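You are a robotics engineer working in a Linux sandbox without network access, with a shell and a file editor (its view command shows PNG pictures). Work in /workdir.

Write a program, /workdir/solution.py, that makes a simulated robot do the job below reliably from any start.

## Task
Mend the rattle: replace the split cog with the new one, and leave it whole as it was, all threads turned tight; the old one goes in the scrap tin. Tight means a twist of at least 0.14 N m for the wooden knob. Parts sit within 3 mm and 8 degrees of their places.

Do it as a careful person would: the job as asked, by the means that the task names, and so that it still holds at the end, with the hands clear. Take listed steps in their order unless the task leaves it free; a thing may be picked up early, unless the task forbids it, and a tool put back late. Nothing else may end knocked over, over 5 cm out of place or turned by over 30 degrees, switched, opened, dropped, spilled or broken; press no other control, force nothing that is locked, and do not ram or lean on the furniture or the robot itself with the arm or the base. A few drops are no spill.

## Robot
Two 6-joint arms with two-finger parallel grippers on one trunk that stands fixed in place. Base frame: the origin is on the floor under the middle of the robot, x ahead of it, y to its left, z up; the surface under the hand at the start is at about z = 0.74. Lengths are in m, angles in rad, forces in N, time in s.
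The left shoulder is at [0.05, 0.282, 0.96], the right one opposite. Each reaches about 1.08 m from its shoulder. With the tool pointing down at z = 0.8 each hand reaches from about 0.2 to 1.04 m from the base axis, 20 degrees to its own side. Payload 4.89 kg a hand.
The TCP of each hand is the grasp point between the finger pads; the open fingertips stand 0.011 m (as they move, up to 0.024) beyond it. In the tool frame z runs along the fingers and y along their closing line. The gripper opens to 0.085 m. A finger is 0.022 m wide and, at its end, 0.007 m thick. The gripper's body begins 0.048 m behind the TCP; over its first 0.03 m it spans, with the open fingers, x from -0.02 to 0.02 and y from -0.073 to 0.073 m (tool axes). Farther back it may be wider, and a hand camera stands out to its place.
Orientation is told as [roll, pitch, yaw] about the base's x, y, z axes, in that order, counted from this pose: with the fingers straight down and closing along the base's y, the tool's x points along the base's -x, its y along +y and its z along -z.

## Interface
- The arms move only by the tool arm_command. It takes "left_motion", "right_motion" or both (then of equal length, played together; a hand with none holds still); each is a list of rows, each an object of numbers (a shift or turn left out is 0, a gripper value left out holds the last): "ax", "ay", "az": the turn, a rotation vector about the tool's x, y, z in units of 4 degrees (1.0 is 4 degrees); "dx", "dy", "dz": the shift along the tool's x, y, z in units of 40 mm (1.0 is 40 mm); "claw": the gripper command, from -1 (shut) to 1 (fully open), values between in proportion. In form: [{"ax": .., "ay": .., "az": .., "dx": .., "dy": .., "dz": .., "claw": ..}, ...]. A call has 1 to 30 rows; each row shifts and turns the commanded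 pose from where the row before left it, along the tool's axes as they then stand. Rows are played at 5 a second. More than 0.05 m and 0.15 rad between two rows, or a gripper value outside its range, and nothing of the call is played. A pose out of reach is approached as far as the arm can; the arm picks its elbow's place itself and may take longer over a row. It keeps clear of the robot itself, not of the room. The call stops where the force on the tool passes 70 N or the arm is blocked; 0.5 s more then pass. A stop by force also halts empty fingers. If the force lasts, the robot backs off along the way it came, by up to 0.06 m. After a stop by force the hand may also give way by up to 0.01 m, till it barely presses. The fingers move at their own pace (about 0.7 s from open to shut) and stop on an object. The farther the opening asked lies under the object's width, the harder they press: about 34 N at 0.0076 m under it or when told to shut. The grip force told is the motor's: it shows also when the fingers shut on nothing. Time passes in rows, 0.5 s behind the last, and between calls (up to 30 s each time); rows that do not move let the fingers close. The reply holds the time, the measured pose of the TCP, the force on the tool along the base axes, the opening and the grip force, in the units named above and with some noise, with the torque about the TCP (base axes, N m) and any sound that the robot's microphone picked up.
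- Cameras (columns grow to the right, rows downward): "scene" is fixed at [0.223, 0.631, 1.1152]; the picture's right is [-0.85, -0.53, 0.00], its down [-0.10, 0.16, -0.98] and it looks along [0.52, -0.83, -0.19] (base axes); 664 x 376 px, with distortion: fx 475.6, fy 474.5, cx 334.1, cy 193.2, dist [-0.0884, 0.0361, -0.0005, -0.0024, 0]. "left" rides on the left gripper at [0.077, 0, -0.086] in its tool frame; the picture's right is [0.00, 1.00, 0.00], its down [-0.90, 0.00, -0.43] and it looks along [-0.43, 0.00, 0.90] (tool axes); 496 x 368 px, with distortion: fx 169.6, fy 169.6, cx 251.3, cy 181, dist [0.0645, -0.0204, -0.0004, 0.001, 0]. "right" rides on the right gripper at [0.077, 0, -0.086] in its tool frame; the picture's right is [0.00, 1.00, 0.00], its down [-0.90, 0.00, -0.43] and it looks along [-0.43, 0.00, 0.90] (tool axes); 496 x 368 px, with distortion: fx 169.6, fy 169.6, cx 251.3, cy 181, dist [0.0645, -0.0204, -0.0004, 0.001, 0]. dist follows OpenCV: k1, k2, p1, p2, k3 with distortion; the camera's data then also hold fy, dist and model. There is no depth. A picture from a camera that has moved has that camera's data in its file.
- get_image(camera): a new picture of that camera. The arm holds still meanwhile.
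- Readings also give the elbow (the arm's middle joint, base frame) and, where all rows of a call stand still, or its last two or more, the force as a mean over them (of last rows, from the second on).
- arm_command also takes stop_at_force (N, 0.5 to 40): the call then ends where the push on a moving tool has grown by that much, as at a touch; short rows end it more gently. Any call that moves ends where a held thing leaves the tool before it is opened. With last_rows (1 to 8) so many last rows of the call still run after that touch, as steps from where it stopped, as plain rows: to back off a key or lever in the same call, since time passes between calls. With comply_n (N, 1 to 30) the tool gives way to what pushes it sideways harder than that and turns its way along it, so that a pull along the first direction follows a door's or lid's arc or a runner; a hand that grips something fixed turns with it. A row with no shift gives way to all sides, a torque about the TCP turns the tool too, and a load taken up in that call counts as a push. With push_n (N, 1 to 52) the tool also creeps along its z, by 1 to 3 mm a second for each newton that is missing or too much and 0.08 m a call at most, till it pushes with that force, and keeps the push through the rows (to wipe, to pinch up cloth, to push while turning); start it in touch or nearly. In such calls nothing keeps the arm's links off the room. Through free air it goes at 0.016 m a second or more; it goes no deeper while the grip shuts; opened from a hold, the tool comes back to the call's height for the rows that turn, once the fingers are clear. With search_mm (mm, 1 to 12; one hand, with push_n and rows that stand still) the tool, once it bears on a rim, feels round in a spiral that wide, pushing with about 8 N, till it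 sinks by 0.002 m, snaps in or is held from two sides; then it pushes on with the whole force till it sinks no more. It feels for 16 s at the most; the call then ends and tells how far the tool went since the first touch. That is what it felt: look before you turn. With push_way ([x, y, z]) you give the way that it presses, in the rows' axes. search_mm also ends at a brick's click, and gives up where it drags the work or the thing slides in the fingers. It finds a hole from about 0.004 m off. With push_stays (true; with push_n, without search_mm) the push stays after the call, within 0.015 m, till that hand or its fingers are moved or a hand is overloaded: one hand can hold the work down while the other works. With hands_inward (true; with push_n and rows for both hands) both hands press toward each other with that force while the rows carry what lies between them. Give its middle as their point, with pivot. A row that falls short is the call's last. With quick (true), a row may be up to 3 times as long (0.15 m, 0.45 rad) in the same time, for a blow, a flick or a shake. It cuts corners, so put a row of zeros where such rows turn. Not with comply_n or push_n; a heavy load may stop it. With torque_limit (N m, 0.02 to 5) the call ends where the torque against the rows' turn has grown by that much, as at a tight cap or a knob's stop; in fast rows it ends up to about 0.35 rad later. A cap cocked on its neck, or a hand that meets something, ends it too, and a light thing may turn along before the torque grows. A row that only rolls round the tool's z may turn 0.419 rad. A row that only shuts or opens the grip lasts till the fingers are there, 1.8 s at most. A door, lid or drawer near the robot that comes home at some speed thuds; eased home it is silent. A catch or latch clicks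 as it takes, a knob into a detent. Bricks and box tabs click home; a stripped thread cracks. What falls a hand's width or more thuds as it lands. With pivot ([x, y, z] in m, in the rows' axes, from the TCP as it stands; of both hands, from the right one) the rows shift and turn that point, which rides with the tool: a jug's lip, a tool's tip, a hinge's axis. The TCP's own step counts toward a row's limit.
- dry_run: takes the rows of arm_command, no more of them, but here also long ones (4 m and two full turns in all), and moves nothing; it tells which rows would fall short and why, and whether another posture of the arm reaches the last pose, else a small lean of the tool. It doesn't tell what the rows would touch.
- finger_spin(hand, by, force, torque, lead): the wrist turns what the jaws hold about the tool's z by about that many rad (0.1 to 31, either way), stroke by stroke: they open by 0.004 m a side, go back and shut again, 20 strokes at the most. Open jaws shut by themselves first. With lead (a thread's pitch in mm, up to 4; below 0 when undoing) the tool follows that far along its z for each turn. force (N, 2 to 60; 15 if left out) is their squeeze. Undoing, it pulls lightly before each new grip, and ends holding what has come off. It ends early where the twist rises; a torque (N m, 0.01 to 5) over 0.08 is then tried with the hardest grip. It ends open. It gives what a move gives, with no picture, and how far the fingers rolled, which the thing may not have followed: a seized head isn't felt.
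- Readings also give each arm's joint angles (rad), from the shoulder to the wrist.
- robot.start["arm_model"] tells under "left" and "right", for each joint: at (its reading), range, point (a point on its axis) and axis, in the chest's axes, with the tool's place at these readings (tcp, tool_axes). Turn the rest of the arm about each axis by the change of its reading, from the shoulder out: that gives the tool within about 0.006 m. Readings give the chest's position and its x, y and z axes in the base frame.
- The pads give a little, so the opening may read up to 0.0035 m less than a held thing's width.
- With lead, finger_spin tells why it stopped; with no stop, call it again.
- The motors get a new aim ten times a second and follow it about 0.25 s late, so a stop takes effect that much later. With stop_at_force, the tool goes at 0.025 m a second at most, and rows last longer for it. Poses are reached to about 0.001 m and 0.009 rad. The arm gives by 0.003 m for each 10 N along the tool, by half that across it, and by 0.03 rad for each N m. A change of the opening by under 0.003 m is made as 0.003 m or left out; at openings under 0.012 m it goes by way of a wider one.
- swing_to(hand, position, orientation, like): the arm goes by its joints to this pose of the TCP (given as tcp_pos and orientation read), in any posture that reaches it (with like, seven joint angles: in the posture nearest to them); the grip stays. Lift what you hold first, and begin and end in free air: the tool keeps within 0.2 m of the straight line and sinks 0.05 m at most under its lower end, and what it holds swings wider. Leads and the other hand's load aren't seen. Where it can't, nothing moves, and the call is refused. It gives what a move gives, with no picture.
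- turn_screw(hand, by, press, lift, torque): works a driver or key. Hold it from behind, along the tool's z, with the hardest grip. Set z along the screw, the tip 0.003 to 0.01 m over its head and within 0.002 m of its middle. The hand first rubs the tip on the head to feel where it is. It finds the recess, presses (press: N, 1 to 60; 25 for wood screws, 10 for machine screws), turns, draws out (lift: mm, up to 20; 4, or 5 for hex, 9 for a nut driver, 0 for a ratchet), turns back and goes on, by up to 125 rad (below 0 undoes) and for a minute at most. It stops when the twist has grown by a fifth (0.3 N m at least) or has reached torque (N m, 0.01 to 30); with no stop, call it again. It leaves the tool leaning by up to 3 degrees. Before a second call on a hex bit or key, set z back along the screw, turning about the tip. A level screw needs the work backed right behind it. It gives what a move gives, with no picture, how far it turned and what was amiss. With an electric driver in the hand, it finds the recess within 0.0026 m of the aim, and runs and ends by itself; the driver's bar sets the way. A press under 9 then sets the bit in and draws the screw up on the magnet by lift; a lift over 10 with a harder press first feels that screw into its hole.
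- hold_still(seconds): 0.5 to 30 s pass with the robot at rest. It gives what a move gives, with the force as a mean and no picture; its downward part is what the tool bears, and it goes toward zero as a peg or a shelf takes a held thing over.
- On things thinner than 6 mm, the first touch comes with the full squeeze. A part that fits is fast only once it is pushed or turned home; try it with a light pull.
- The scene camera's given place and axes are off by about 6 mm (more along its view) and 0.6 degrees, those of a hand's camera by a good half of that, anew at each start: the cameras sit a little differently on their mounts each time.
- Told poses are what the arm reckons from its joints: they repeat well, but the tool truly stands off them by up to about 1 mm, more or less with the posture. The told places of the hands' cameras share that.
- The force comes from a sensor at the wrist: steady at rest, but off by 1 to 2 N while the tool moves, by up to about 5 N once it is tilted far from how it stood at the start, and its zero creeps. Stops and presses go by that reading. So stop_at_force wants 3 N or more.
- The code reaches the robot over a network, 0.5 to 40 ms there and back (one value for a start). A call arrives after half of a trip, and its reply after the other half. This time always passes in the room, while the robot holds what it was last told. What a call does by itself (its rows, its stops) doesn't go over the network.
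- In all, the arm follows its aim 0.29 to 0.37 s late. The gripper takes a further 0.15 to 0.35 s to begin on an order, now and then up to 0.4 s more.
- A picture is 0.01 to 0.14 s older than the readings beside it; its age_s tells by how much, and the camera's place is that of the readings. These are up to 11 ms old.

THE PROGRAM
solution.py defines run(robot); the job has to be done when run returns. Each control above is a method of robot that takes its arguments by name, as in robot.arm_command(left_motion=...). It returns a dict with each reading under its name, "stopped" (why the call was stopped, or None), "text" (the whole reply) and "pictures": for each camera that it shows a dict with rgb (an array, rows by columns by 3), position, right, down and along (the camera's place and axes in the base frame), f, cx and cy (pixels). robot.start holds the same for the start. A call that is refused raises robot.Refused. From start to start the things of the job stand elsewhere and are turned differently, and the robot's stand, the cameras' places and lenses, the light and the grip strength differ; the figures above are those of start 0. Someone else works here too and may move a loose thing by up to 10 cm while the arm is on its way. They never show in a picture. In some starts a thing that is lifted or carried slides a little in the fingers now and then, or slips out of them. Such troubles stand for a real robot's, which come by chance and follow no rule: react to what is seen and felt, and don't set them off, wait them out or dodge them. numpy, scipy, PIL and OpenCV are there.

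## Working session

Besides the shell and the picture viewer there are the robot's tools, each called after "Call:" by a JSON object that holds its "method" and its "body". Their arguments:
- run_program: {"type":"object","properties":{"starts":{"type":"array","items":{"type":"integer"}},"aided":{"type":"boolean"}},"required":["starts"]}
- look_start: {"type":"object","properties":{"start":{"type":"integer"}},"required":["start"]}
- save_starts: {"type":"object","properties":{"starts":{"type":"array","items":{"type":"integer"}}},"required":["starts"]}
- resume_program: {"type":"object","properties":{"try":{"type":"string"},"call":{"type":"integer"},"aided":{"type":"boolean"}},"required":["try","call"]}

Start 0 reads:
t: 0.0
left_tcp_pos: [0.5746, 0.2464, 1.0573]
left_orientation: [0.0, 0.0, 0.0]
left_contact_force: [0.0, 0.0, 0.0]
left_moment: [0.0, 0.0, 0.0]
left_opening: 0.0853
left_gripper_force: 0.1
left_joint angles: [0.077, 0.101, 0.0, 1.682, 1.785, 1.571, 0.077]
left_elbow: [0.1029, 0.41, 1.3832]
right_tcp_pos: [0.5921, -0.2091, 1.0589]
right_orientation: [0.0, 0.0, 0.0]
right_contact_force: [0.0, 0.0, 0.0]
right_moment: [0.0, 0.0, 0.0]
right_opening: 0.0853
right_gripper_force: 0.0
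right_joint angles: [0.141, 0.171, 0.0, 1.6, 1.772, 1.571, 0.141]
right_elbow: [0.131, -0.4031, 1.3792]
chest position: [0.0002, 0.0001, 0.9602]
chest axes: [[1.0, 0.0, 0.0], [0.0, 1.0, 0.0], [0.0, 0.0, 1.0]]
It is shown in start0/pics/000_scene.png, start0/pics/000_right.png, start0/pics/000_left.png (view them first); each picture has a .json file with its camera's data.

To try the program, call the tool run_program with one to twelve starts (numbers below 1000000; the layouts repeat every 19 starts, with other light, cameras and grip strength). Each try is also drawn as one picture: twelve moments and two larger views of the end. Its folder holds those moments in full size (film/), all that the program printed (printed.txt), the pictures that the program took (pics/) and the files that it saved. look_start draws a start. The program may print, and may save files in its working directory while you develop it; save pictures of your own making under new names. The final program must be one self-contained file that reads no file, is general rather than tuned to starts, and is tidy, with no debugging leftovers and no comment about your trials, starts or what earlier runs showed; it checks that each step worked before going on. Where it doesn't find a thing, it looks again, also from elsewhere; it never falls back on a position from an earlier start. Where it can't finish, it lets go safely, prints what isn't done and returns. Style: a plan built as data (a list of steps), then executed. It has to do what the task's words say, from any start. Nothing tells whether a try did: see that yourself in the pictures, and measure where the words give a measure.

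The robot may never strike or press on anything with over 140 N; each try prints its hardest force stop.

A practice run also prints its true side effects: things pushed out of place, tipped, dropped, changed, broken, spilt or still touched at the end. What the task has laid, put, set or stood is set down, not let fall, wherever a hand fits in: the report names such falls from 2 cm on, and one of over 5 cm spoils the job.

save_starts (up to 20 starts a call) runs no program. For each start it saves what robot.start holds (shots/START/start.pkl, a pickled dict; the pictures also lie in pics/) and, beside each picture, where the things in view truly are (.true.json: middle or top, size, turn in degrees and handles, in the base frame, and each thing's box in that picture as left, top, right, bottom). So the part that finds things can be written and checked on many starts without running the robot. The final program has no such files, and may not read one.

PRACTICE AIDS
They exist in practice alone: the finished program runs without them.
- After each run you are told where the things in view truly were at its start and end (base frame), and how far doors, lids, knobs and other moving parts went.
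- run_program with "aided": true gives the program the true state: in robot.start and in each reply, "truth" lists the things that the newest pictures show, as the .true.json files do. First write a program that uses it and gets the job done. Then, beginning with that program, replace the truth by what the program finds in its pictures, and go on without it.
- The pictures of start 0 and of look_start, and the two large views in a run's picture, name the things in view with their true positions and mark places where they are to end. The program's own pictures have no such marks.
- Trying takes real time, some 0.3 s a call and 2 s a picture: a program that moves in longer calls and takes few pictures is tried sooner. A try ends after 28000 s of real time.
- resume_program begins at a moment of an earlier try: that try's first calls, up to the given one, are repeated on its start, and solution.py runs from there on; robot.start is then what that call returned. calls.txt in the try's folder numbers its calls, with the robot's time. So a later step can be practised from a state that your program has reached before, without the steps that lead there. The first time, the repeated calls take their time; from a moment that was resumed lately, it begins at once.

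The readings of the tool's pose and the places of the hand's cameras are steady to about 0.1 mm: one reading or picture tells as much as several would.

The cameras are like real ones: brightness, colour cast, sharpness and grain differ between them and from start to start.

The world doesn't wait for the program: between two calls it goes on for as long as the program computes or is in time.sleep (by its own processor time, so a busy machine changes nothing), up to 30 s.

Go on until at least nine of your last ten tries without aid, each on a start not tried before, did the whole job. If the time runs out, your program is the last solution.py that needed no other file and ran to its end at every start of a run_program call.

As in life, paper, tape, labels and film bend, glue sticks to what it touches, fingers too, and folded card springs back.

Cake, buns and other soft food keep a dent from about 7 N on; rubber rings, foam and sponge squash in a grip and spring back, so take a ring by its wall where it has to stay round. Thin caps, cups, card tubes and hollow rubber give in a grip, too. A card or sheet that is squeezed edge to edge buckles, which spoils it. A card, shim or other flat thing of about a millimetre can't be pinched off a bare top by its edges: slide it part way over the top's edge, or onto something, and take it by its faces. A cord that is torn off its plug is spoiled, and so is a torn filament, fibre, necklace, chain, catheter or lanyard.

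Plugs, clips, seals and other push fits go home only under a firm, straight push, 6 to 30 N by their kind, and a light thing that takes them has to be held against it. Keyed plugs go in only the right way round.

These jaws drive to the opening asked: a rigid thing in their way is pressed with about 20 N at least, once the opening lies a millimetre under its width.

```bash
cd /workdir; ls -laR . | head -50; cat start0/pics/*.json; nproc; free -g; python3 -V
```

```text
.:
total 16
drwxr-xr-x  4 agent agent 4096 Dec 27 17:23 .
drwxr-xr-x 22 root  root  4096 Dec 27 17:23 ..
drwxr-xr-x  2 agent agent 4096 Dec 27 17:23 pics
drwxr-xr-x  3 agent agent 4096 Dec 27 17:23 start0

./pics:
total 8
drwxr-xr-x 2 agent agent 4096 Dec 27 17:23 .
drwxr-xr-x 4 agent agent 4096 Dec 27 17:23 ..

./start0:
total 12
drwxr-xr-x 3 agent agent 4096 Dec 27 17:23 .
drwxr-xr-x 4 agent agent 4096 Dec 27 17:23 ..
drwxr-xr-x 2 agent agent 4096 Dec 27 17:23 pics

./start0/pics:
total 796
drwxr-xr-x 2 agent agent   4096 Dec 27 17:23 .
drwxr-xr-x 3 agent agent   4096 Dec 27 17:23 ..
-rw-r--r-- 1 agent agent    275 Jan  1  1970 000_left.json
-rw-r--r-- 1 agent agent 213243 Jan  1  1970 000_left.png
-rw-r--r-- 1 agent agent    274 Jan  1  1970 000_right.json
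-rw-r--r-- 1 agent agent 258696 Jan  1  1970 000_right.png
-rw-r--r-- 1 agent agent    274 Jan  1  1970 000_scene.json
-rw-r--r-- 1 agent agent 312097 Jan  1  1970 000_scene.png
{"position": [0.4987, 0.2464, 1.1434], "right": [0.0004, 1.0, -0.0004], "down": [0.9021, -0.0002, 0.4315], "along": [0.4315, -0.0005, -0.9021], "f": 169.6, "cx": 251.3, "cy": 181.0, "fy": 169.6, "dist": [0.0645, -0.0204, -0.0004, 0.001, 0], "model": "radial", "age_s": 0.099}{"position": [0.5148, -0.2082, 1.1451], "right": [-0.0001, 1.0, -0.0003], "down": [0.902, 0.0003, 0.4317], "along": [0.4317, -0.0002, -0.902], "f": 169.6, "cx": 251.3, "cy": 181.0, "fy": 169.6, "dist": [0.0645, -0.0204, -0.0004, 0.001, 0], "model": "radial", "age_s": 0.119}{"position": [0.223, 0.631, 1.1152], "right": [-0.8455, -0.534, 0.0], "down": [-0.1011, 0.16, -0.9819], "along": [0.5244, -0.8302, -0.1893], "f": 475.6, "cx": 334.1, "cy": 193.2, "fy": 474.5, "dist": [-0.0884, 0.0361, -0.0005, -0.0024, 0], "model": "radial", "age_s": 0.092}2
               total        used        free      shared  buff/cache   available
Mem:               3           0           3           0           0           3
Swap:              0           0           0
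Python 3.13.15
```

View /workdir/start0/pics/000_scene.png

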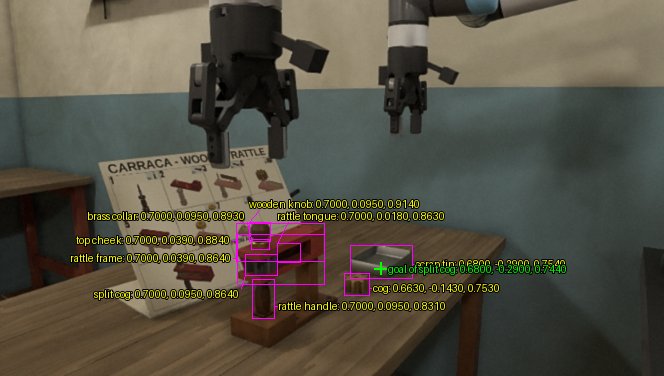

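View /workdir/start0/pics/000_right.png

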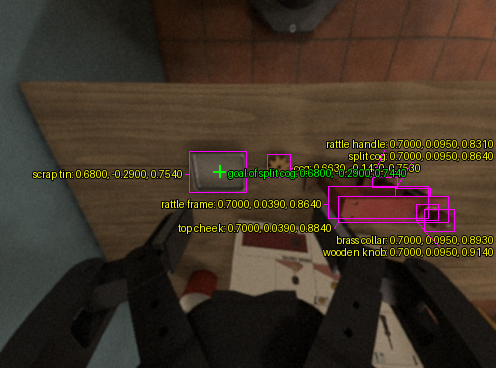

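View /workdir/start0/pics/000_left.png

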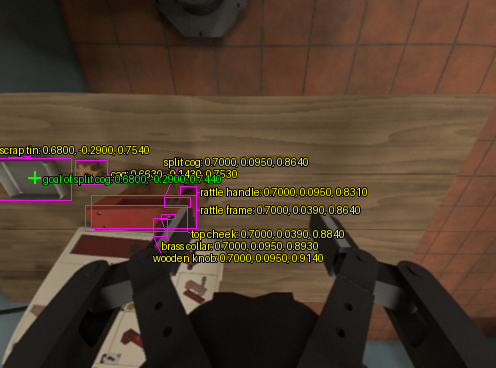

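Call:
{"method": "save_starts", "body": {"starts": [0,1,2,3,4,5,6,7,8,9,10,11,12,13,14,15,16,17,18]}}

```text
shots/0: start.pkl, pics/000_scene.true.json, pics/000_right.true.json, pics/000_left.true.json
shots/1: start.pkl, pics/000_scene.true.json, pics/000_right.true.json, pics/000_left.true.json
shots/2: start.pkl, pics/000_scene.true.json, pics/000_right.true.json, pics/000_left.true.json
shots/3: start.pkl, pics/000_scene.true.json, pics/000_right.true.json, pics/000_left.true.json
shots/4: start.pkl, pics/000_scene.true.json, pics/000_right.true.json, pics/000_left.true.json
shots/5: start.pkl, pics/000_scene.true.json, pics/000_right.true.json, pics/000_left.true.json
shots/6: start.pkl, pics/000_scene.true.json, pics/000_right.true.json, pics/000_left.true.json
shots/7: start.pkl, pics/000_scene.true.json, pics/000_right.true.json, pics/000_left.true.json
shots/8: start.pkl, pics/000_scene.true.json, pics/000_right.true.json, pics/000_left.true.json
shots/9: start.pkl, pics/000_scene.true.json, pics/000_right.true.json, pics/000_left.true.json
shots/10: start.pkl, pics/000_scene.true.json, pics/000_right.true.json, pics/000_left.true.json
shots/11: start.pkl, pics/000_scene.true.json, pics/000_right.true.json, pics/000_left.true.json
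shots/12: start.pkl, pics/000_scene.true.json, pics/000_right.true.json, pics/000_left.true.json
shots/13: start.pkl, pics/000_scene.true.json, pics/000_right.true.json, pics/000_left.true.json
shots/14: start.pkl, pics/000_scene.true.json, pics/000_right.true.json, pics/000_left.true.json
shots/15: start.pkl, pics/000_scene.true.json, pics/000_right.true.json, pics/000_left.true.json
shots/16: start.pkl, pics/000_scene.true.json, pics/000_right.true.json, pics/000_left.true.json
shots/17: start.pkl, pics/000_scene.true.json, pics/000_right.true.json, pics/000_left.true.json
shots/18: start.pkl, pics/000_scene.true.json, pics/000_right.true.json, pics/000_left.true.json
```

```bash
cd /workdir; ls -R shots/0; cat shots/0/pics/000_scene.true.json; python3 -c "
import pickle
d=pickle.load(open('shots/0/start.pkl','rb'))
for k,v in d.items():
    if k=='pictures':
        for c,p in v.items(): print(c,{a:(b if a!='rgb' else b.shape) for a,b in p.items()})
    else: print(k,v)
"; pip list 2>/dev/null
```

```text
shots/0:
pics
start.pkl

shots/0/pics:
000_left.json
000_left.png
000_left.true.json
000_right.json
000_right.png
000_right.true.json
000_scene.json
000_scene.png
000_scene.true.json
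{"time_s": 0.0, "things": [{"name": "rattle frame", "centre": [0.7, 0.039, 0.864], "size": [0.172, 0.048, 0.048], "yaw": -90.0, "tilt": 0, "foot_top_z": [0.84, 0.888], "box": [237, 234, 324, 284]}, {"name": "rattle tongue", "centre": [0.7, 0.018, 0.863], "size": [0.11, 0.012, 0.025], "yaw": -90.0, "tilt": 0, "foot_top_z": [0.851, 0.876], "box": [277, 243, 300, 262]}, {"name": "cog", "centre": [0.663, -0.143, 0.753], "size": [0.05, 0.05, 0.026], "yaw": 171.0, "tilt": 0, "foot_top_z": [0.74, 0.766], "box": [344, 273, 369, 295]}, {"name": "top cheek", "centre": [0.7, 0.039, 0.884], "size": [0.172, 0.048, 0.011], "yaw": -90.0, "tilt": 1, "foot_top_z": [0.877, 0.891], "box": [236, 223, 324, 261]}, {"name": "brass collar", "centre": [0.7, 0.095, 0.893], "size": [0.028, 0.028, 0.01], "yaw": -90.0, "tilt": 1, "foot_top_z": [0.888, 0.899], "box": [251, 239, 269, 249]}, {"name": "wooden knob", "centre": [0.7, 0.095, 0.914], "size": [0.032, 0.032, 0.027], "yaw": -90.0, "tilt": 0, "foot_top_z": [0.901, 0.928], "box": [249, 222, 270, 241]}, {"name": "split cog", "centre": [0.7, 0.095, 0.864], "size": [0.05, 0.05, 0.026], "yaw": -90.0, "tilt": 0, "foot_top_z": [0.851, 0.877], "box": [245, 254, 277, 275]}, {"name": "scrap tin", "top": [0.68, -0.29, 0.744], "size": [0.12, 0.09], "yaw": -90.0}, {"name": "rattle handle", "centre": [0.7, 0.095, 0.831], "size": [0.034, 0.033, 0.163], "yaw": -90.0, "tilt": 0, "foot_top_z": [0.75, 0.913], "box": [252, 279, 274, 318]}, {"name": "scrap tin", "centre": [0.68, -0.29, 0.754], "size": [0.13, 0.1, 0.028], "yaw": -90.0, "tilt": 0, "foot_top_z": [0.74, 0.768], "box": [350, 245, 412, 278]}]}stopped None
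text t: 0.0
left_tcp_pos: [0.5746, 0.2464, 1.0573]
left_orientation: [0.0, 0.0, 0.0]
left_contact_force: [0.0, 0.0, 0.0]
left_moment: [0.0, 0.0, 0.0]
left_opening: 0.0853
left_gripper_force: 0.1
left_joint angles: [0.077, 0.101, 0.0, 1.682, 1.785, 1.571, 0.077]
left_elbow: [0.1029, 0.41, 1.3832]
right_tcp_pos: [0.5921, -0.2091, 1.0589]
right_orientation: [0.0, 0.0, 0.0]
right_contact_force: [0.0, 0.0, 0.0]
right_moment: [0.0, 0.0, 0.0]
right_opening: 0.0853
right_gripper_force: 0.0
right_joint angles: [0.141, 0.171, 0.0, 1.6, 1.772, 1.571, 0.141]
right_elbow: [0.131, -0.4031, 1.3792]
chest position: [0.0002, 0.0001, 0.9602]
chest axes: [[1.0, 0.0, 0.0], [0.0, 1.0, 0.0], [0.0, 0.0, 1.0]]
t 0.0
left_tcp_pos [0.5746, 0.2464, 1.0573]
left_orientation [0.0, 0.0, 0.0]
left_contact_force [0.0, 0.0, 0.0]
left_moment [0.0, 0.0, 0.0]
left_opening 0.0853
left_gripper_force 0.1
left_joint angles [0.077, 0.101, 0.0, 1.682, 1.785, 1.571, 0.077]
left_elbow [0.1029, 0.41, 1.3832]
right_tcp_pos [0.5921, -0.2091, 1.0589]
right_orientation [0.0, 0.0, 0.0]
right_contact_force [0.0, 0.0, 0.0]
right_moment [0.0, 0.0, 0.0]
right_opening 0.0853
right_gripper_force 0.0
right_joint angles [0.141, 0.171, 0.0, 1.6, 1.772, 1.571, 0.141]
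right_elbow [0.131, -0.4031, 1.3792]
chest position [0.0002, 0.0001, 0.9602]
chest axes [[1.0, 0.0, 0.0], [0.0, 1.0, 0.0], [0.0, 0.0, 1.0]]
scene {'position': array([0.223 , 0.631 , 1.1152]), 'right': array([-0.8455, -0.534 ,  0.    ]), 'down': array([-0.1011,  0.16  , -0.9819]), 'along': array([ 0.5244, -0.8302, -0.1893]), 'f': 475.6, 'cx': 334.1, 'cy': 193.2, 'fy': 474.5, 'dist': array([-0.0884,  0.0361, -0.0005, -0.0024,  0.    ]), 'model': 'radial', 'age_s': 0.092, 'rgb': (376, 664, 3)}
right {'position': array([ 0.5148, -0.2082,  1.1451]), 'right': array([-1.e-04,  1.e+00, -3.e-04]), 'down': array([9.020e-01, 3.000e-04, 4.317e-01]), 'along': array([ 4.317e-01, -2.000e-04, -9.020e-01]), 'f': 169.6, 'cx': 251.3, 'cy': 181.0, 'fy': 169.6, 'dist': array([ 0.0645, -0.0204, -0.0004,  0.001 ,  0.    ]), 'model': 'radial', 'age_s': 0.119, 'rgb': (368, 496, 3)}
left {'position': array([0.4987, 0.2464, 1.1434]), 'right': array([ 4.e-04,  1.e+00, -4.e-04]), 'down': array([ 9.021e-01, -2.000e-04,  4.315e-01]), 'along': array([ 4.315e-01, -5.000e-04, -9.021e-01]), 'f': 169.6, 'cx': 251.3, 'cy': 181.0, 'fy': 169.6, 'dist': array([ 0.0645, -0.0204, -0.0004,  0.001 ,  0.    ]), 'model': 'radial', 'age_s': 0.099, 'rgb': (368, 496, 3)}
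arm_model {'left': {'at': [0.07627, 0.1021, 0.0, 1.68302, 1.78495, 1.57027, 0.07662], 'range': [[-2.96706, 2.96706], [-1.65806, 1.95477], [0.0, 0.0], [0.03491, 2.86234], [-1.15192, 4.76475], [-2.96706, 2.96706], [-3.05433, 3.05433]], 'point': [[0.06, 0.42, 0.0], [0.0495, 0.2824, 0.0], [0.0495, 0.2824, 0.0], [0.1026, 0.4097, 0.4228], [0.4846, 0.3806, 0.3395], [0.4749, 0.2539, 0.3395], [0.5746, 0.2463, 0.2395]], 'axis': [[0.0, 0.0, -1.0], [0.0761, 0.9971, 0.0], [0.0, 0.0, 0.0], [0.0761, 0.9971, 0.0], [-0.0761, -0.9971, 0.0], [0.9971, -0.0761, 0.0], [0.0, 0.0005, 1.0]], 'slides': [False, False, False, False, False, False, False], 'tcp': [0.5746, 0.2462, 0.0974], 'tool_axes': [[-1.0, -0.0003, 0.0], [-0.0003, 1.0, -0.0005], [0.0, -0.0005, -1.0]]}, 'right': {'at': [0.14137, 0.17087, 0.0, 1.60012, 1.77081, 1.57115, 0.14067], 'range': [[-2.96706, 2.96706], [-1.65806, 1.95477], [0.0, 0.0], [0.03491, 2.86234], [-1.15192, 4.76475], [-2.96706, 2.96706], [-3.05433, 3.05433]], 'point': [[0.06, -0.42, 0.0], [0.0406, -0.2834, 0.0], [0.0406, -0.2834, 0.0], [0.1305, -0.4029, 0.4188], [0.5109, -0.3488, 0.3409], [0.493, -0.223, 0.3409], [0.592, -0.209, 0.2408]], 'axis': [[0.0, 0.0, 1.0], [-0.1409, 0.99, 0.0], [0.0, 0.0, 0.0], [-0.1409, 0.99, 0.0], [0.1409, -0.99, 0.0], [-0.99, -0.1409, 0.0001], [-0.0001, -0.0003, -1.0]], 'slides': [False, False, False, False, False, False, False], 'tcp': [0.592, -0.209, 0.0988], 'tool_axes': [[-1.0, -0.0006, 0.0001], [-0.0006, 1.0, -0.0003], [-0.0001, -0.0003, -1.0]]}}
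```

```bash
cd /workdir; mkdir -p dev; cat > dev/up.py <<'E'
import sys,cv2
# up.py in out scale [x0 y0 x1 y1]
im=cv2.imread(sys.argv[1]); s=float(sys.argv[3])
if len(sys.argv)>4:
    x0,y0,x1,y1=map(int,sys.argv[4:8]); im=im[y0:y1,x0:x1]
cv2.imwrite(sys.argv[2],cv2.resize(im,None,fx=s,fy=s,interpolation=cv2.INTER_CUBIC))
E
python3 dev/up.py shots/0/pics/000_scene.png dev/a.png 4 80 130 430 360
python3 - <<'E'
import json,pickle,cv2,numpy as np
ims=[]
for s in range(19):
    T={}
    for c in ['scene','left','right']:
        for t in json.load(open(f'shots/{s}/pics/000_{c}.true.json'))['things']:
            if 'centre' in t: T[t['name']]=t
    d=pickle.load(open(f'shots/{s}/start.pkl','rb'))
    print(s,d['left_tcp_pos'],d['right_tcp_pos'],d['pictures']['scene']['position'],d['chest position'])
    for k,t in sorted(T.items()): print('    ',k,t['centre'],t['size'],t['yaw'],t['foot_top_z'])
    ims.append(cv2.resize(cv2.imread(f'shots/{s}/pics/000_scene.png'),(498,282)))
ims.append(ims[0]*0)
cv2.imwrite('dev/b.png',np.vstack([np.hstack(ims[i*4:i*4+4]) for i in range(5)]))
E
```

```text
0 [0.5746, 0.2464, 1.0573] [0.5921, -0.2091, 1.0589] [0.223  0.631  1.1152] [0.0002, 0.0001, 0.9602]
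     brass collar [0.7, 0.095, 0.893] [0.028, 0.028, 0.01] -90.0 [0.888, 0.899]
     cog [0.663, -0.143, 0.753] [0.05, 0.05, 0.026] 171.0 [0.74, 0.766]
     rattle frame [0.7, 0.039, 0.864] [0.172, 0.048, 0.048] -90.0 [0.84, 0.888]
     rattle handle [0.7, 0.095, 0.831] [0.034, 0.033, 0.163] -90.0 [0.75, 0.913]
     rattle tongue [0.7, 0.018, 0.863] [0.11, 0.012, 0.025] -90.0 [0.851, 0.876]
     scrap tin [0.68, -0.29, 0.754] [0.13, 0.1, 0.028] -90.0 [0.74, 0.768]
     split cog [0.7, 0.095, 0.864] [0.05, 0.05, 0.026] -90.0 [0.851, 0.877]
     top cheek [0.7, 0.039, 0.884] [0.172, 0.048, 0.011] -90.0 [0.877, 0.891]
     wooden knob [0.7, 0.095, 0.914] [0.032, 0.032, 0.027] -90.0 [0.901, 0.928]
1 [0.591, 0.378, 1.0838] [0.5786, -0.151, 1.0567] [0.0322 0.6486 1.2922] [0.0, 0.0, 0.9599]
     brass collar [0.65, 0.145, 0.893] [0.028, 0.028, 0.01] -90.0 [0.888, 0.899]
     cog [0.512, 0.034, 0.753] [0.05, 0.05, 0.026] 63.0 [0.74, 0.766]
     rattle frame [0.65, 0.089, 0.864] [0.172, 0.048, 0.048] -90.0 [0.84, 0.888]
     rattle handle [0.65, 0.145, 0.831] [0.034, 0.033, 0.163] -90.0 [0.75, 0.913]
     rattle tongue [0.65, 0.068, 0.863] [0.11, 0.012, 0.025] -90.0 [0.851, 0.876]
     scrap tin [0.63, -0.24, 0.754] [0.13, 0.1, 0.028] -90.0 [0.74, 0.768]
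     split cog [0.65, 0.145, 0.864] [0.05, 0.05, 0.026] -90.0 [0.851, 0.877]
     top cheek [0.65, 0.089, 0.884] [0.172, 0.048, 0.011] -90.0 [0.877, 0.891]
     wooden knob [0.65, 0.145, 0.914] [0.032, 0.032, 0.027] -90.0 [0.901, 0.928]
2 [0.5868, 0.2414, 1.1084] [0.5182, -0.2134, 1.0665] [0.1265 0.7775 1.1448] [0.0002, 0.0001, 0.96]
     brass collar [0.55, 0.145, 0.893] [0.028, 0.028, 0.01] -90.0 [0.888, 0.899]
     cog [0.409, -0.033, 0.753] [0.05, 0.05, 0.026] -3.0 [0.74, 0.766]
     leaflet [0.82, 0.132, 0.873] [0.42, 0.193, 0.265] -86.0 [0.74, 1.005]
     rattle frame [0.55, 0.089, 0.864] [0.172, 0.048, 0.048] -90.0 [0.84, 0.888]
     rattle handle [0.55, 0.145, 0.831] [0.034, 0.033, 0.163] -90.0 [0.75, 0.913]
     rattle tongue [0.55, 0.068, 0.863] [0.11, 0.012, 0.025] -90.0 [0.851, 0.876]
     scrap tin [0.53, -0.24, 0.754] [0.13, 0.1, 0.028] -90.0 [0.74, 0.768]
     split cog [0.55, 0.145, 0.864] [0.05, 0.05, 0.026] -90.0 [0.851, 0.877]
     top cheek [0.55, 0.089, 0.884] [0.172, 0.048, 0.011] -90.0 [0.877, 0.891]
     wooden knob [0.55, 0.145, 0.914] [0.032, 0.032, 0.027] -90.0 [0.901, 0.928]
3 [0.5392, 0.1545, 1.0653] [0.6666, -0.3787, 1.1036] [0.1357 0.6502 1.1691] [0.0, 0.0002, 0.9599]
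     brass collar [0.6, 0.095, 0.893] [0.028, 0.028, 0.01] -90.0 [0.888, 0.899]
     cog [0.524, -0.143, 0.753] [0.05, 0.05, 0.026] -71.0 [0.74, 0.766]
     rattle frame [0.6, 0.039, 0.864] [0.172, 0.048, 0.048] -90.0 [0.84, 0.888]
     rattle handle [0.6, 0.095, 0.831] [0.034, 0.033, 0.163] -90.0 [0.75, 0.913]
     rattle tongue [0.6, 0.018, 0.863] [0.11, 0.012, 0.025] -90.0 [0.851, 0.876]
     scrap tin [0.58, -0.29, 0.754] [0.13, 0.1, 0.028] -90.0 [0.74, 0.768]
     split cog [0.6, 0.095, 0.864] [0.05, 0.05, 0.026] -90.0 [0.851, 0.877]
     top cheek [0.6, 0.039, 0.884] [0.172, 0.048, 0.011] -90.0 [0.877, 0.891]
     wooden knob [0.6, 0.095, 0.914] [0.032, 0.032, 0.027] -90.0 [0.901, 0.928]
4 [0.5077, 0.3133, 1.1279] [0.5401, -0.1516, 1.1253] [-0.0747  1.0275  1.2954] [0.0001, 0.0, 0.9599]
     brass collar [0.6, 0.145, 0.893] [0.028, 0.028, 0.01] -90.0 [0.888, 0.899]
     cog [0.506, 0.028, 0.753] [0.05, 0.05, 0.026] -16.0 [0.74, 0.766]
     rattle frame [0.6, 0.089, 0.864] [0.172, 0.048, 0.048] -90.0 [0.84, 0.888]
     rattle handle [0.6, 0.145, 0.831] [0.034, 0.033, 0.163] -90.0 [0.75, 0.913]
     rattle tongue [0.6, 0.068, 0.863] [0.11, 0.012, 0.025] -90.0 [0.851, 0.876]
     scrap tin [0.607, -0.112, 0.754] [0.13, 0.1, 0.028] -19.0 [0.74, 0.768]
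     split cog [0.6, 0.145, 0.864] [0.05, 0.05, 0.026] -90.0 [0.851, 0.877]
     top cheek [0.6, 0.089, 0.884] [0.172, 0.048, 0.011] -90.0 [0.877, 0.891]
     wooden knob [0.6, 0.145, 0.914] [0.032, 0.032, 0.027] -90.0 [0.901, 0.928]
5 [0.607, 0.277, 1.1481] [0.5453, -0.1292, 1.1283] [-1.1000e-03 -5.0030e-01  1.3735e+00] [0.0001, -0.0002, 0.9601]
     brass collar [0.6, 0.145, 0.893] [0.028, 0.028, 0.01] -90.0 [0.888, 0.899]
     cog [0.646, -0.09, 0.753] [0.05, 0.05, 0.026] -118.0 [0.74, 0.766]
     leaflet [0.836, -0.025, 0.873] [0.42, 0.193, 0.265] -87.0 [0.74, 1.005]
     rattle frame [0.6, 0.089, 0.864] [0.172, 0.048, 0.048] -90.0 [0.84, 0.888]
     rattle handle [0.6, 0.145, 0.831] [0.034, 0.033, 0.163] -90.0 [0.75, 0.913]
     rattle tongue [0.6, 0.068, 0.863] [0.11, 0.012, 0.025] -90.0 [0.851, 0.876]
     scrap tin [0.464, -0.155, 0.754] [0.13, 0.1, 0.028] 70.0 [0.74, 0.768]
     split cog [0.6, 0.145, 0.864] [0.05, 0.05, 0.026] -90.0 [0.851, 0.877]
     top cheek [0.6, 0.089, 0.884] [0.172, 0.048, 0.011] -90.0 [0.877, 0.891]
     wooden knob [0.6, 0.145, 0.914] [0.032, 0.032, 0.027] -90.0 [0.901, 0.928]
6 [0.5027, 0.2481, 1.1386] [0.535, -0.1699, 1.1345] [-0.0045  0.6076  1.2661] [0.0001, -0.0002, 0.9599]
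     brass collar [0.6, 0.145, 0.893] [0.028, 0.028, 0.01] -90.0 [0.888, 0.899]
     cog [0.674, -0.056, 0.753] [0.05, 0.05, 0.026] 76.0 [0.74, 0.766]
     rattle frame [0.6, 0.089, 0.864] [0.172, 0.048, 0.048] -90.0 [0.84, 0.888]
     rattle handle [0.6, 0.145, 0.831] [0.034, 0.033, 0.163] -90.0 [0.75, 0.913]
     rattle tongue [0.6, 0.068, 0.863] [0.11, 0.012, 0.025] -90.0 [0.851, 0.876]
     scrap tin [0.53, -0.148, 0.754] [0.13, 0.1, 0.028] 24.0 [0.74, 0.768]
     split cog [0.6, 0.145, 0.864] [0.05, 0.05, 0.026] -90.0 [0.851, 0.877]
     top cheek [0.6, 0.089, 0.884] [0.172, 0.048, 0.011] -90.0 [0.877, 0.891]
     wooden knob [0.6, 0.145, 0.914] [0.032, 0.032, 0.027] -90.0 [0.901, 0.928]
7 [0.5536, 0.2761, 1.08] [0.5416, -0.145, 1.1537] [-0.0276  0.5965  1.1482] [0.0001, 0.0001, 0.9599]
     brass collar [0.6, 0.195, 0.893] [0.028, 0.028, 0.01] -90.0 [0.888, 0.899]
     cog [0.711, -0.043, 0.753] [0.05, 0.05, 0.026] -127.0 [0.74, 0.766]
     leaflet [0.893, 0.182, 0.873] [0.42, 0.193, 0.265] -85.0 [0.74, 1.005]
     rattle frame [0.6, 0.139, 0.864] [0.172, 0.048, 0.048] -90.0 [0.84, 0.888]
     rattle handle [0.6, 0.195, 0.831] [0.034, 0.033, 0.163] -90.0 [0.75, 0.913]
     rattle tongue [0.6, 0.118, 0.863] [0.11, 0.012, 0.025] -90.0 [0.851, 0.876]
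     scrap tin [0.58, -0.19, 0.754] [0.13, 0.1, 0.028] -90.0 [0.74, 0.768]
     split cog [0.6, 0.195, 0.864] [0.05, 0.05, 0.026] -90.0 [0.851, 0.877]
     top cheek [0.6, 0.139, 0.884] [0.172, 0.048, 0.011] -90.0 [0.877, 0.891]
     wooden knob [0.6, 0.195, 0.914] [0.032, 0.032, 0.027] -90.0 [0.901, 0.928]
8 [0.5756, 0.294, 1.1235] [0.5317, -0.1773, 1.0978] [-0.0418  0.5482  1.3935] [0.0, 0.0001, 0.9601]
     brass collar [0.6, 0.195, 0.893] [0.028, 0.028, 0.01] -90.0 [0.888, 0.899]
     cog [0.632, -0.042, 0.753] [0.05, 0.05, 0.026] 174.0 [0.74, 0.766]
     leaflet [0.828, 0.219, 0.873] [0.42, 0.193, 0.265] -84.0 [0.74, 1.005]
     rattle frame [0.6, 0.139, 0.864] [0.172, 0.048, 0.048] -90.0 [0.84, 0.888]
     rattle handle [0.6, 0.195, 0.831] [0.034, 0.033, 0.163] -90.0 [0.75, 0.913]
     rattle tongue [0.6, 0.118, 0.863] [0.11, 0.012, 0.025] -90.0 [0.851, 0.876]
     scrap tin [0.502, -0.151, 0.754] [0.13, 0.1, 0.028] -169.0 [0.74, 0.768]
     split cog [0.6, 0.195, 0.864] [0.05, 0.05, 0.026] -90.0 [0.851, 0.877]
     top cheek [0.6, 0.139, 0.884] [0.172, 0.048, 0.011] -90.0 [0.877, 0.891]
     wooden knob [0.6, 0.195, 0.914] [0.032, 0.032, 0.027] -90.0 [0.901, 0.928]
9 [0.5056, 0.3742, 1.0817] [0.538, -0.1551, 1.0567] [0.1945 1.1215 1.1397] [0.0, 0.0002, 0.96]
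     brass collar [0.75, 0.195, 0.893] [0.028, 0.028, 0.01] -90.0 [0.888, 0.899]
     cog [0.871, 0.173, 0.753] [0.05, 0.05, 0.026] -36.0 [0.74, 0.766]
     rattle frame [0.75, 0.139, 0.864] [0.172, 0.048, 0.048] -90.0 [0.84, 0.888]
     rattle handle [0.75, 0.195, 0.831] [0.034, 0.033, 0.163] -90.0 [0.75, 0.913]
     rattle tongue [0.75, 0.118, 0.863] [0.11, 0.012, 0.025] -90.0 [0.851, 0.876]
     scrap tin [0.73, -0.19, 0.754] [0.13, 0.1, 0.028] -90.0 [0.74, 0.768]
     split cog [0.75, 0.195, 0.864] [0.05, 0.05, 0.026] -90.0 [0.851, 0.877]
     top cheek [0.75, 0.139, 0.884] [0.172, 0.048, 0.011] -90.0 [0.877, 0.891]
     wooden knob [0.75, 0.195, 0.914] [0.032, 0.032, 0.027] -90.0 [0.901, 0.928]
10 [0.6277, 0.3582, 1.0684] [0.5366, -0.1641, 1.0733] [0.2406 0.8063 1.0912] [0.0001, 0.0002, 0.96]
     brass collar [0.65, 0.195, 0.893] [0.028, 0.028, 0.01] -90.0 [0.888, 0.899]
     cog [0.571, -0.032, 0.753] [0.05, 0.05, 0.026] 176.0 [0.74, 0.766]
     rattle frame [0.65, 0.139, 0.864] [0.172, 0.048, 0.048] -90.0 [0.84, 0.888]
     rattle handle [0.65, 0.195, 0.831] [0.034, 0.033, 0.163] -90.0 [0.75, 0.913]
     rattle tongue [0.65, 0.118, 0.863] [0.11, 0.012, 0.025] -90.0 [0.851, 0.876]
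     scrap tin [0.63, -0.19, 0.754] [0.13, 0.1, 0.028] -90.0 [0.74, 0.768]
     split cog [0.65, 0.195, 0.864] [0.05, 0.05, 0.026] -90.0 [0.851, 0.877]
     top cheek [0.65, 0.139, 0.884] [0.172, 0.048, 0.011] -90.0 [0.877, 0.891]
     wooden knob [0.65, 0.195, 0.914] [0.032, 0.032, 0.027] -90.0 [0.901, 0.928]
11 [0.516, 0.3344, 1.0989] [0.5356, -0.164, 1.1301] [-0.1686  0.7845  1.5707] [0.0001, -0.0, 0.9601]
     brass collar [0.55, 0.095, 0.893] [0.028, 0.028, 0.01] -90.0 [0.888, 0.899]
     cog [0.516, 0.209, 0.753] [0.05, 0.05, 0.026] -133.0 [0.74, 0.766]
     rattle frame [0.55, 0.039, 0.864] [0.172, 0.048, 0.048] -90.0 [0.84, 0.888]
     rattle handle [0.55, 0.095, 0.831] [0.034, 0.033, 0.163] -90.0 [0.75, 0.913]
     rattle tongue [0.55, 0.018, 0.863] [0.11, 0.012, 0.025] -90.0 [0.851, 0.876]
     scrap tin [0.49, -0.257, 0.754] [0.13, 0.1, 0.028] -103.0 [0.74, 0.768]
     split cog [0.55, 0.095, 0.864] [0.05, 0.05, 0.026] -90.0 [0.851, 0.877]
     top cheek [0.55, 0.039, 0.884] [0.172, 0.048, 0.011] -90.0 [0.877, 0.891]
     wooden knob [0.55, 0.095, 0.914] [0.032, 0.032, 0.027] -90.0 [0.901, 0.928]
12 [0.5814, 0.4954, 1.1112] [0.4635, -0.1036, 1.1649] [-0.2084 -0.4004  1.7075] [0.0003, -0.0001, 0.96]
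     brass collar [0.65, 0.195, 0.893] [0.028, 0.028, 0.01] -90.0 [0.888, 0.899]
     cog [0.575, 0.31, 0.753] [0.05, 0.05, 0.026] -77.0 [0.74, 0.766]
     rattle frame [0.65, 0.139, 0.864] [0.172, 0.048, 0.048] -90.0 [0.84, 0.888]
     rattle handle [0.65, 0.195, 0.831] [0.034, 0.033, 0.163] -90.0 [0.75, 0.913]
     rattle tongue [0.65, 0.118, 0.863] [0.11, 0.012, 0.025] -90.0 [0.851, 0.876]
     split cog [0.65, 0.195, 0.864] [0.05, 0.05, 0.026] -90.0 [0.851, 0.877]
     top cheek [0.65, 0.139, 0.884] [0.172, 0.048, 0.011] -90.0 [0.877, 0.891]
     wooden knob [0.65, 0.195, 0.914] [0.032, 0.032, 0.027] -90.0 [0.901, 0.928]
13 [0.5797, 0.2879, 1.0887] [0.537, -0.1616, 1.1341] [-0.0123  0.5692  1.1962] [0.0001, -0.0002, 0.9601]
     brass collar [0.7, 0.145, 0.893] [0.028, 0.028, 0.01] -90.0 [0.888, 0.899]
     cog [0.787, 0.177, 0.753] [0.05, 0.05, 0.026] 134.0 [0.74, 0.766]
     rattle frame [0.7, 0.089, 0.864] [0.172, 0.048, 0.048] -90.0 [0.84, 0.888]
     rattle handle [0.7, 0.145, 0.831] [0.034, 0.033, 0.163] -90.0 [0.75, 0.913]
     rattle tongue [0.7, 0.068, 0.863] [0.11, 0.012, 0.025] -90.0 [0.851, 0.876]
     scrap tin [0.586, -0.008, 0.754] [0.13, 0.1, 0.028] -114.0 [0.74, 0.768]
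     split cog [0.7, 0.145, 0.864] [0.05, 0.05, 0.026] -90.0 [0.851, 0.877]
     top cheek [0.7, 0.089, 0.884] [0.172, 0.048, 0.011] -90.0 [0.877, 0.891]
     wooden knob [0.7, 0.145, 0.914] [0.032, 0.032, 0.027] -90.0 [0.901, 0.928]
14 [0.5681, 0.232, 1.1597] [0.5295, -0.1826, 1.1337] [0.5554 0.5554 1.5061] [-0.0001, 0.0001, 0.9603]
     brass collar [0.7, 0.095, 0.893] [0.028, 0.028, 0.01] -90.0 [0.888, 0.899]
     cog [0.679, -0.145, 0.753] [0.05, 0.05, 0.026] 116.0 [0.74, 0.766]
     rattle frame [0.7, 0.039, 0.864] [0.172, 0.048, 0.048] -90.0 [0.84, 0.888]
     rattle handle [0.7, 0.095, 0.831] [0.034, 0.033, 0.163] -90.0 [0.75, 0.913]
     scrap tin [0.68, -0.29, 0.754] [0.13, 0.1, 0.028] -90.0 [0.74, 0.768]
     split cog [0.7, 0.095, 0.864] [0.05, 0.05, 0.026] -90.0 [0.851, 0.877]
     top cheek [0.7, 0.039, 0.884] [0.172, 0.048, 0.011] -90.0 [0.877, 0.891]
     wooden knob [0.7, 0.095, 0.914] [0.032, 0.032, 0.027] -90.0 [0.901, 0.928]
15 [0.6367, 0.4155, 1.0816] [0.5504, -0.109, 1.0757] [-0.1064 -0.1638  1.089 ] [-0.0001, -0.0001, 0.96]
     brass collar [0.7, 0.145, 0.893] [0.028, 0.028, 0.01] -90.0 [0.888, 0.899]
     cog [0.628, 0.19, 0.753] [0.05, 0.05, 0.026] 152.0 [0.74, 0.766]
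     leaflet [0.91, -0.003, 0.873] [0.42, 0.193, 0.265] -111.0 [0.74, 1.005]
     rattle frame [0.7, 0.089, 0.864] [0.172, 0.048, 0.048] -90.0 [0.84, 0.888]
     rattle handle [0.7, 0.145, 0.831] [0.034, 0.033, 0.163] -90.0 [0.75, 0.913]
     rattle tongue [0.7, 0.068, 0.863] [0.11, 0.012, 0.025] -90.0 [0.851, 0.876]
     scrap tin [0.581, 0.035, 0.754] [0.13, 0.1, 0.028] -92.0 [0.74, 0.768]
     split cog [0.7, 0.145, 0.864] [0.05, 0.05, 0.026] -90.0 [0.851, 0.877]
     top cheek [0.7, 0.089, 0.884] [0.172, 0.048, 0.011] -90.0 [0.877, 0.891]
     wooden knob [0.7, 0.145, 0.914] [0.032, 0.032, 0.027] -90.0 [0.901, 0.928]
16 [0.524, 0.1993, 1.1501] [0.6378, -0.3509, 1.106] [ 0.2279 -0.4389  1.6193] [-0.0001, 0.0001, 0.9598]
     brass collar [0.65, 0.095, 0.893] [0.028, 0.028, 0.01] -90.0 [0.888, 0.899]
     cog [0.734, -0.128, 0.753] [0.05, 0.05, 0.026] -167.0 [0.74, 0.766]
     rattle frame [0.65, 0.039, 0.864] [0.172, 0.048, 0.048] -90.0 [0.84, 0.888]
     rattle handle [0.65, 0.095, 0.831] [0.034, 0.033, 0.163] -90.0 [0.75, 0.913]
     scrap tin [0.63, -0.29, 0.754] [0.13, 0.1, 0.028] -90.0 [0.74, 0.768]
     split cog [0.65, 0.095, 0.864] [0.05, 0.05, 0.026] -90.0 [0.851, 0.877]
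     top cheek [0.65, 0.039, 0.884] [0.172, 0.048, 0.011] -90.0 [0.877, 0.891]
     wooden knob [0.65, 0.095, 0.914] [0.032, 0.032, 0.027] -90.0 [0.901, 0.928]
17 [0.6723, 0.3702, 1.0898] [0.5397, -0.1507, 1.0554] [0.3196 0.6812 1.4158] [0.0, -0.0, 0.9603]
     brass collar [0.65, 0.145, 0.893] [0.028, 0.028, 0.01] -90.0 [0.888, 0.899]
     cog [0.777, 0.04, 0.753] [0.05, 0.05, 0.026] -92.0 [0.74, 0.766]
     rattle frame [0.65, 0.089, 0.864] [0.172, 0.048, 0.048] -90.0 [0.84, 0.888]
     rattle handle [0.65, 0.145, 0.831] [0.034, 0.033, 0.163] -90.0 [0.75, 0.913]
     scrap tin [0.63, -0.24, 0.754] [0.13, 0.1, 0.028] -90.0 [0.74, 0.768]
     split cog [0.65, 0.145, 0.864] [0.05, 0.05, 0.026] -90.0 [0.851, 0.877]
     top cheek [0.65, 0.089, 0.884] [0.172, 0.048, 0.011] -90.0 [0.877, 0.891]
     wooden knob [0.65, 0.145, 0.914] [0.032, 0.032, 0.027] -90.0 [0.901, 0.928]
18 [0.5324, 0.3561, 1.1348] [0.5429, -0.1387, 1.0649] [ 0.2194 -0.2782  1.5834] [0.0001, 0.0001, 0.9599]
     brass collar [0.75, 0.195, 0.893] [0.028, 0.028, 0.01] -90.0 [0.888, 0.899]
     cog [0.823, -0.028, 0.753] [0.05, 0.05, 0.026] 171.0 [0.74, 0.766]
     rattle frame [0.75, 0.139, 0.864] [0.172, 0.048, 0.048] -90.0 [0.84, 0.888]
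     rattle handle [0.75, 0.195, 0.831] [0.034, 0.033, 0.163] -90.0 [0.75, 0.913]
     scrap tin [0.636, 0.018, 0.754] [0.13, 0.1, 0.028] 30.0 [0.74, 0.768]
     split cog [0.75, 0.195, 0.864] [0.05, 0.05, 0.026] -90.0 [0.851, 0.877]
     top cheek [0.75, 0.139, 0.884] [0.172, 0.048, 0.011] -90.0 [0.877, 0.891]
     wooden knob [0.75, 0.195, 0.914] [0.032, 0.032, 0.027] -90.0 [0.901, 0.928]
```

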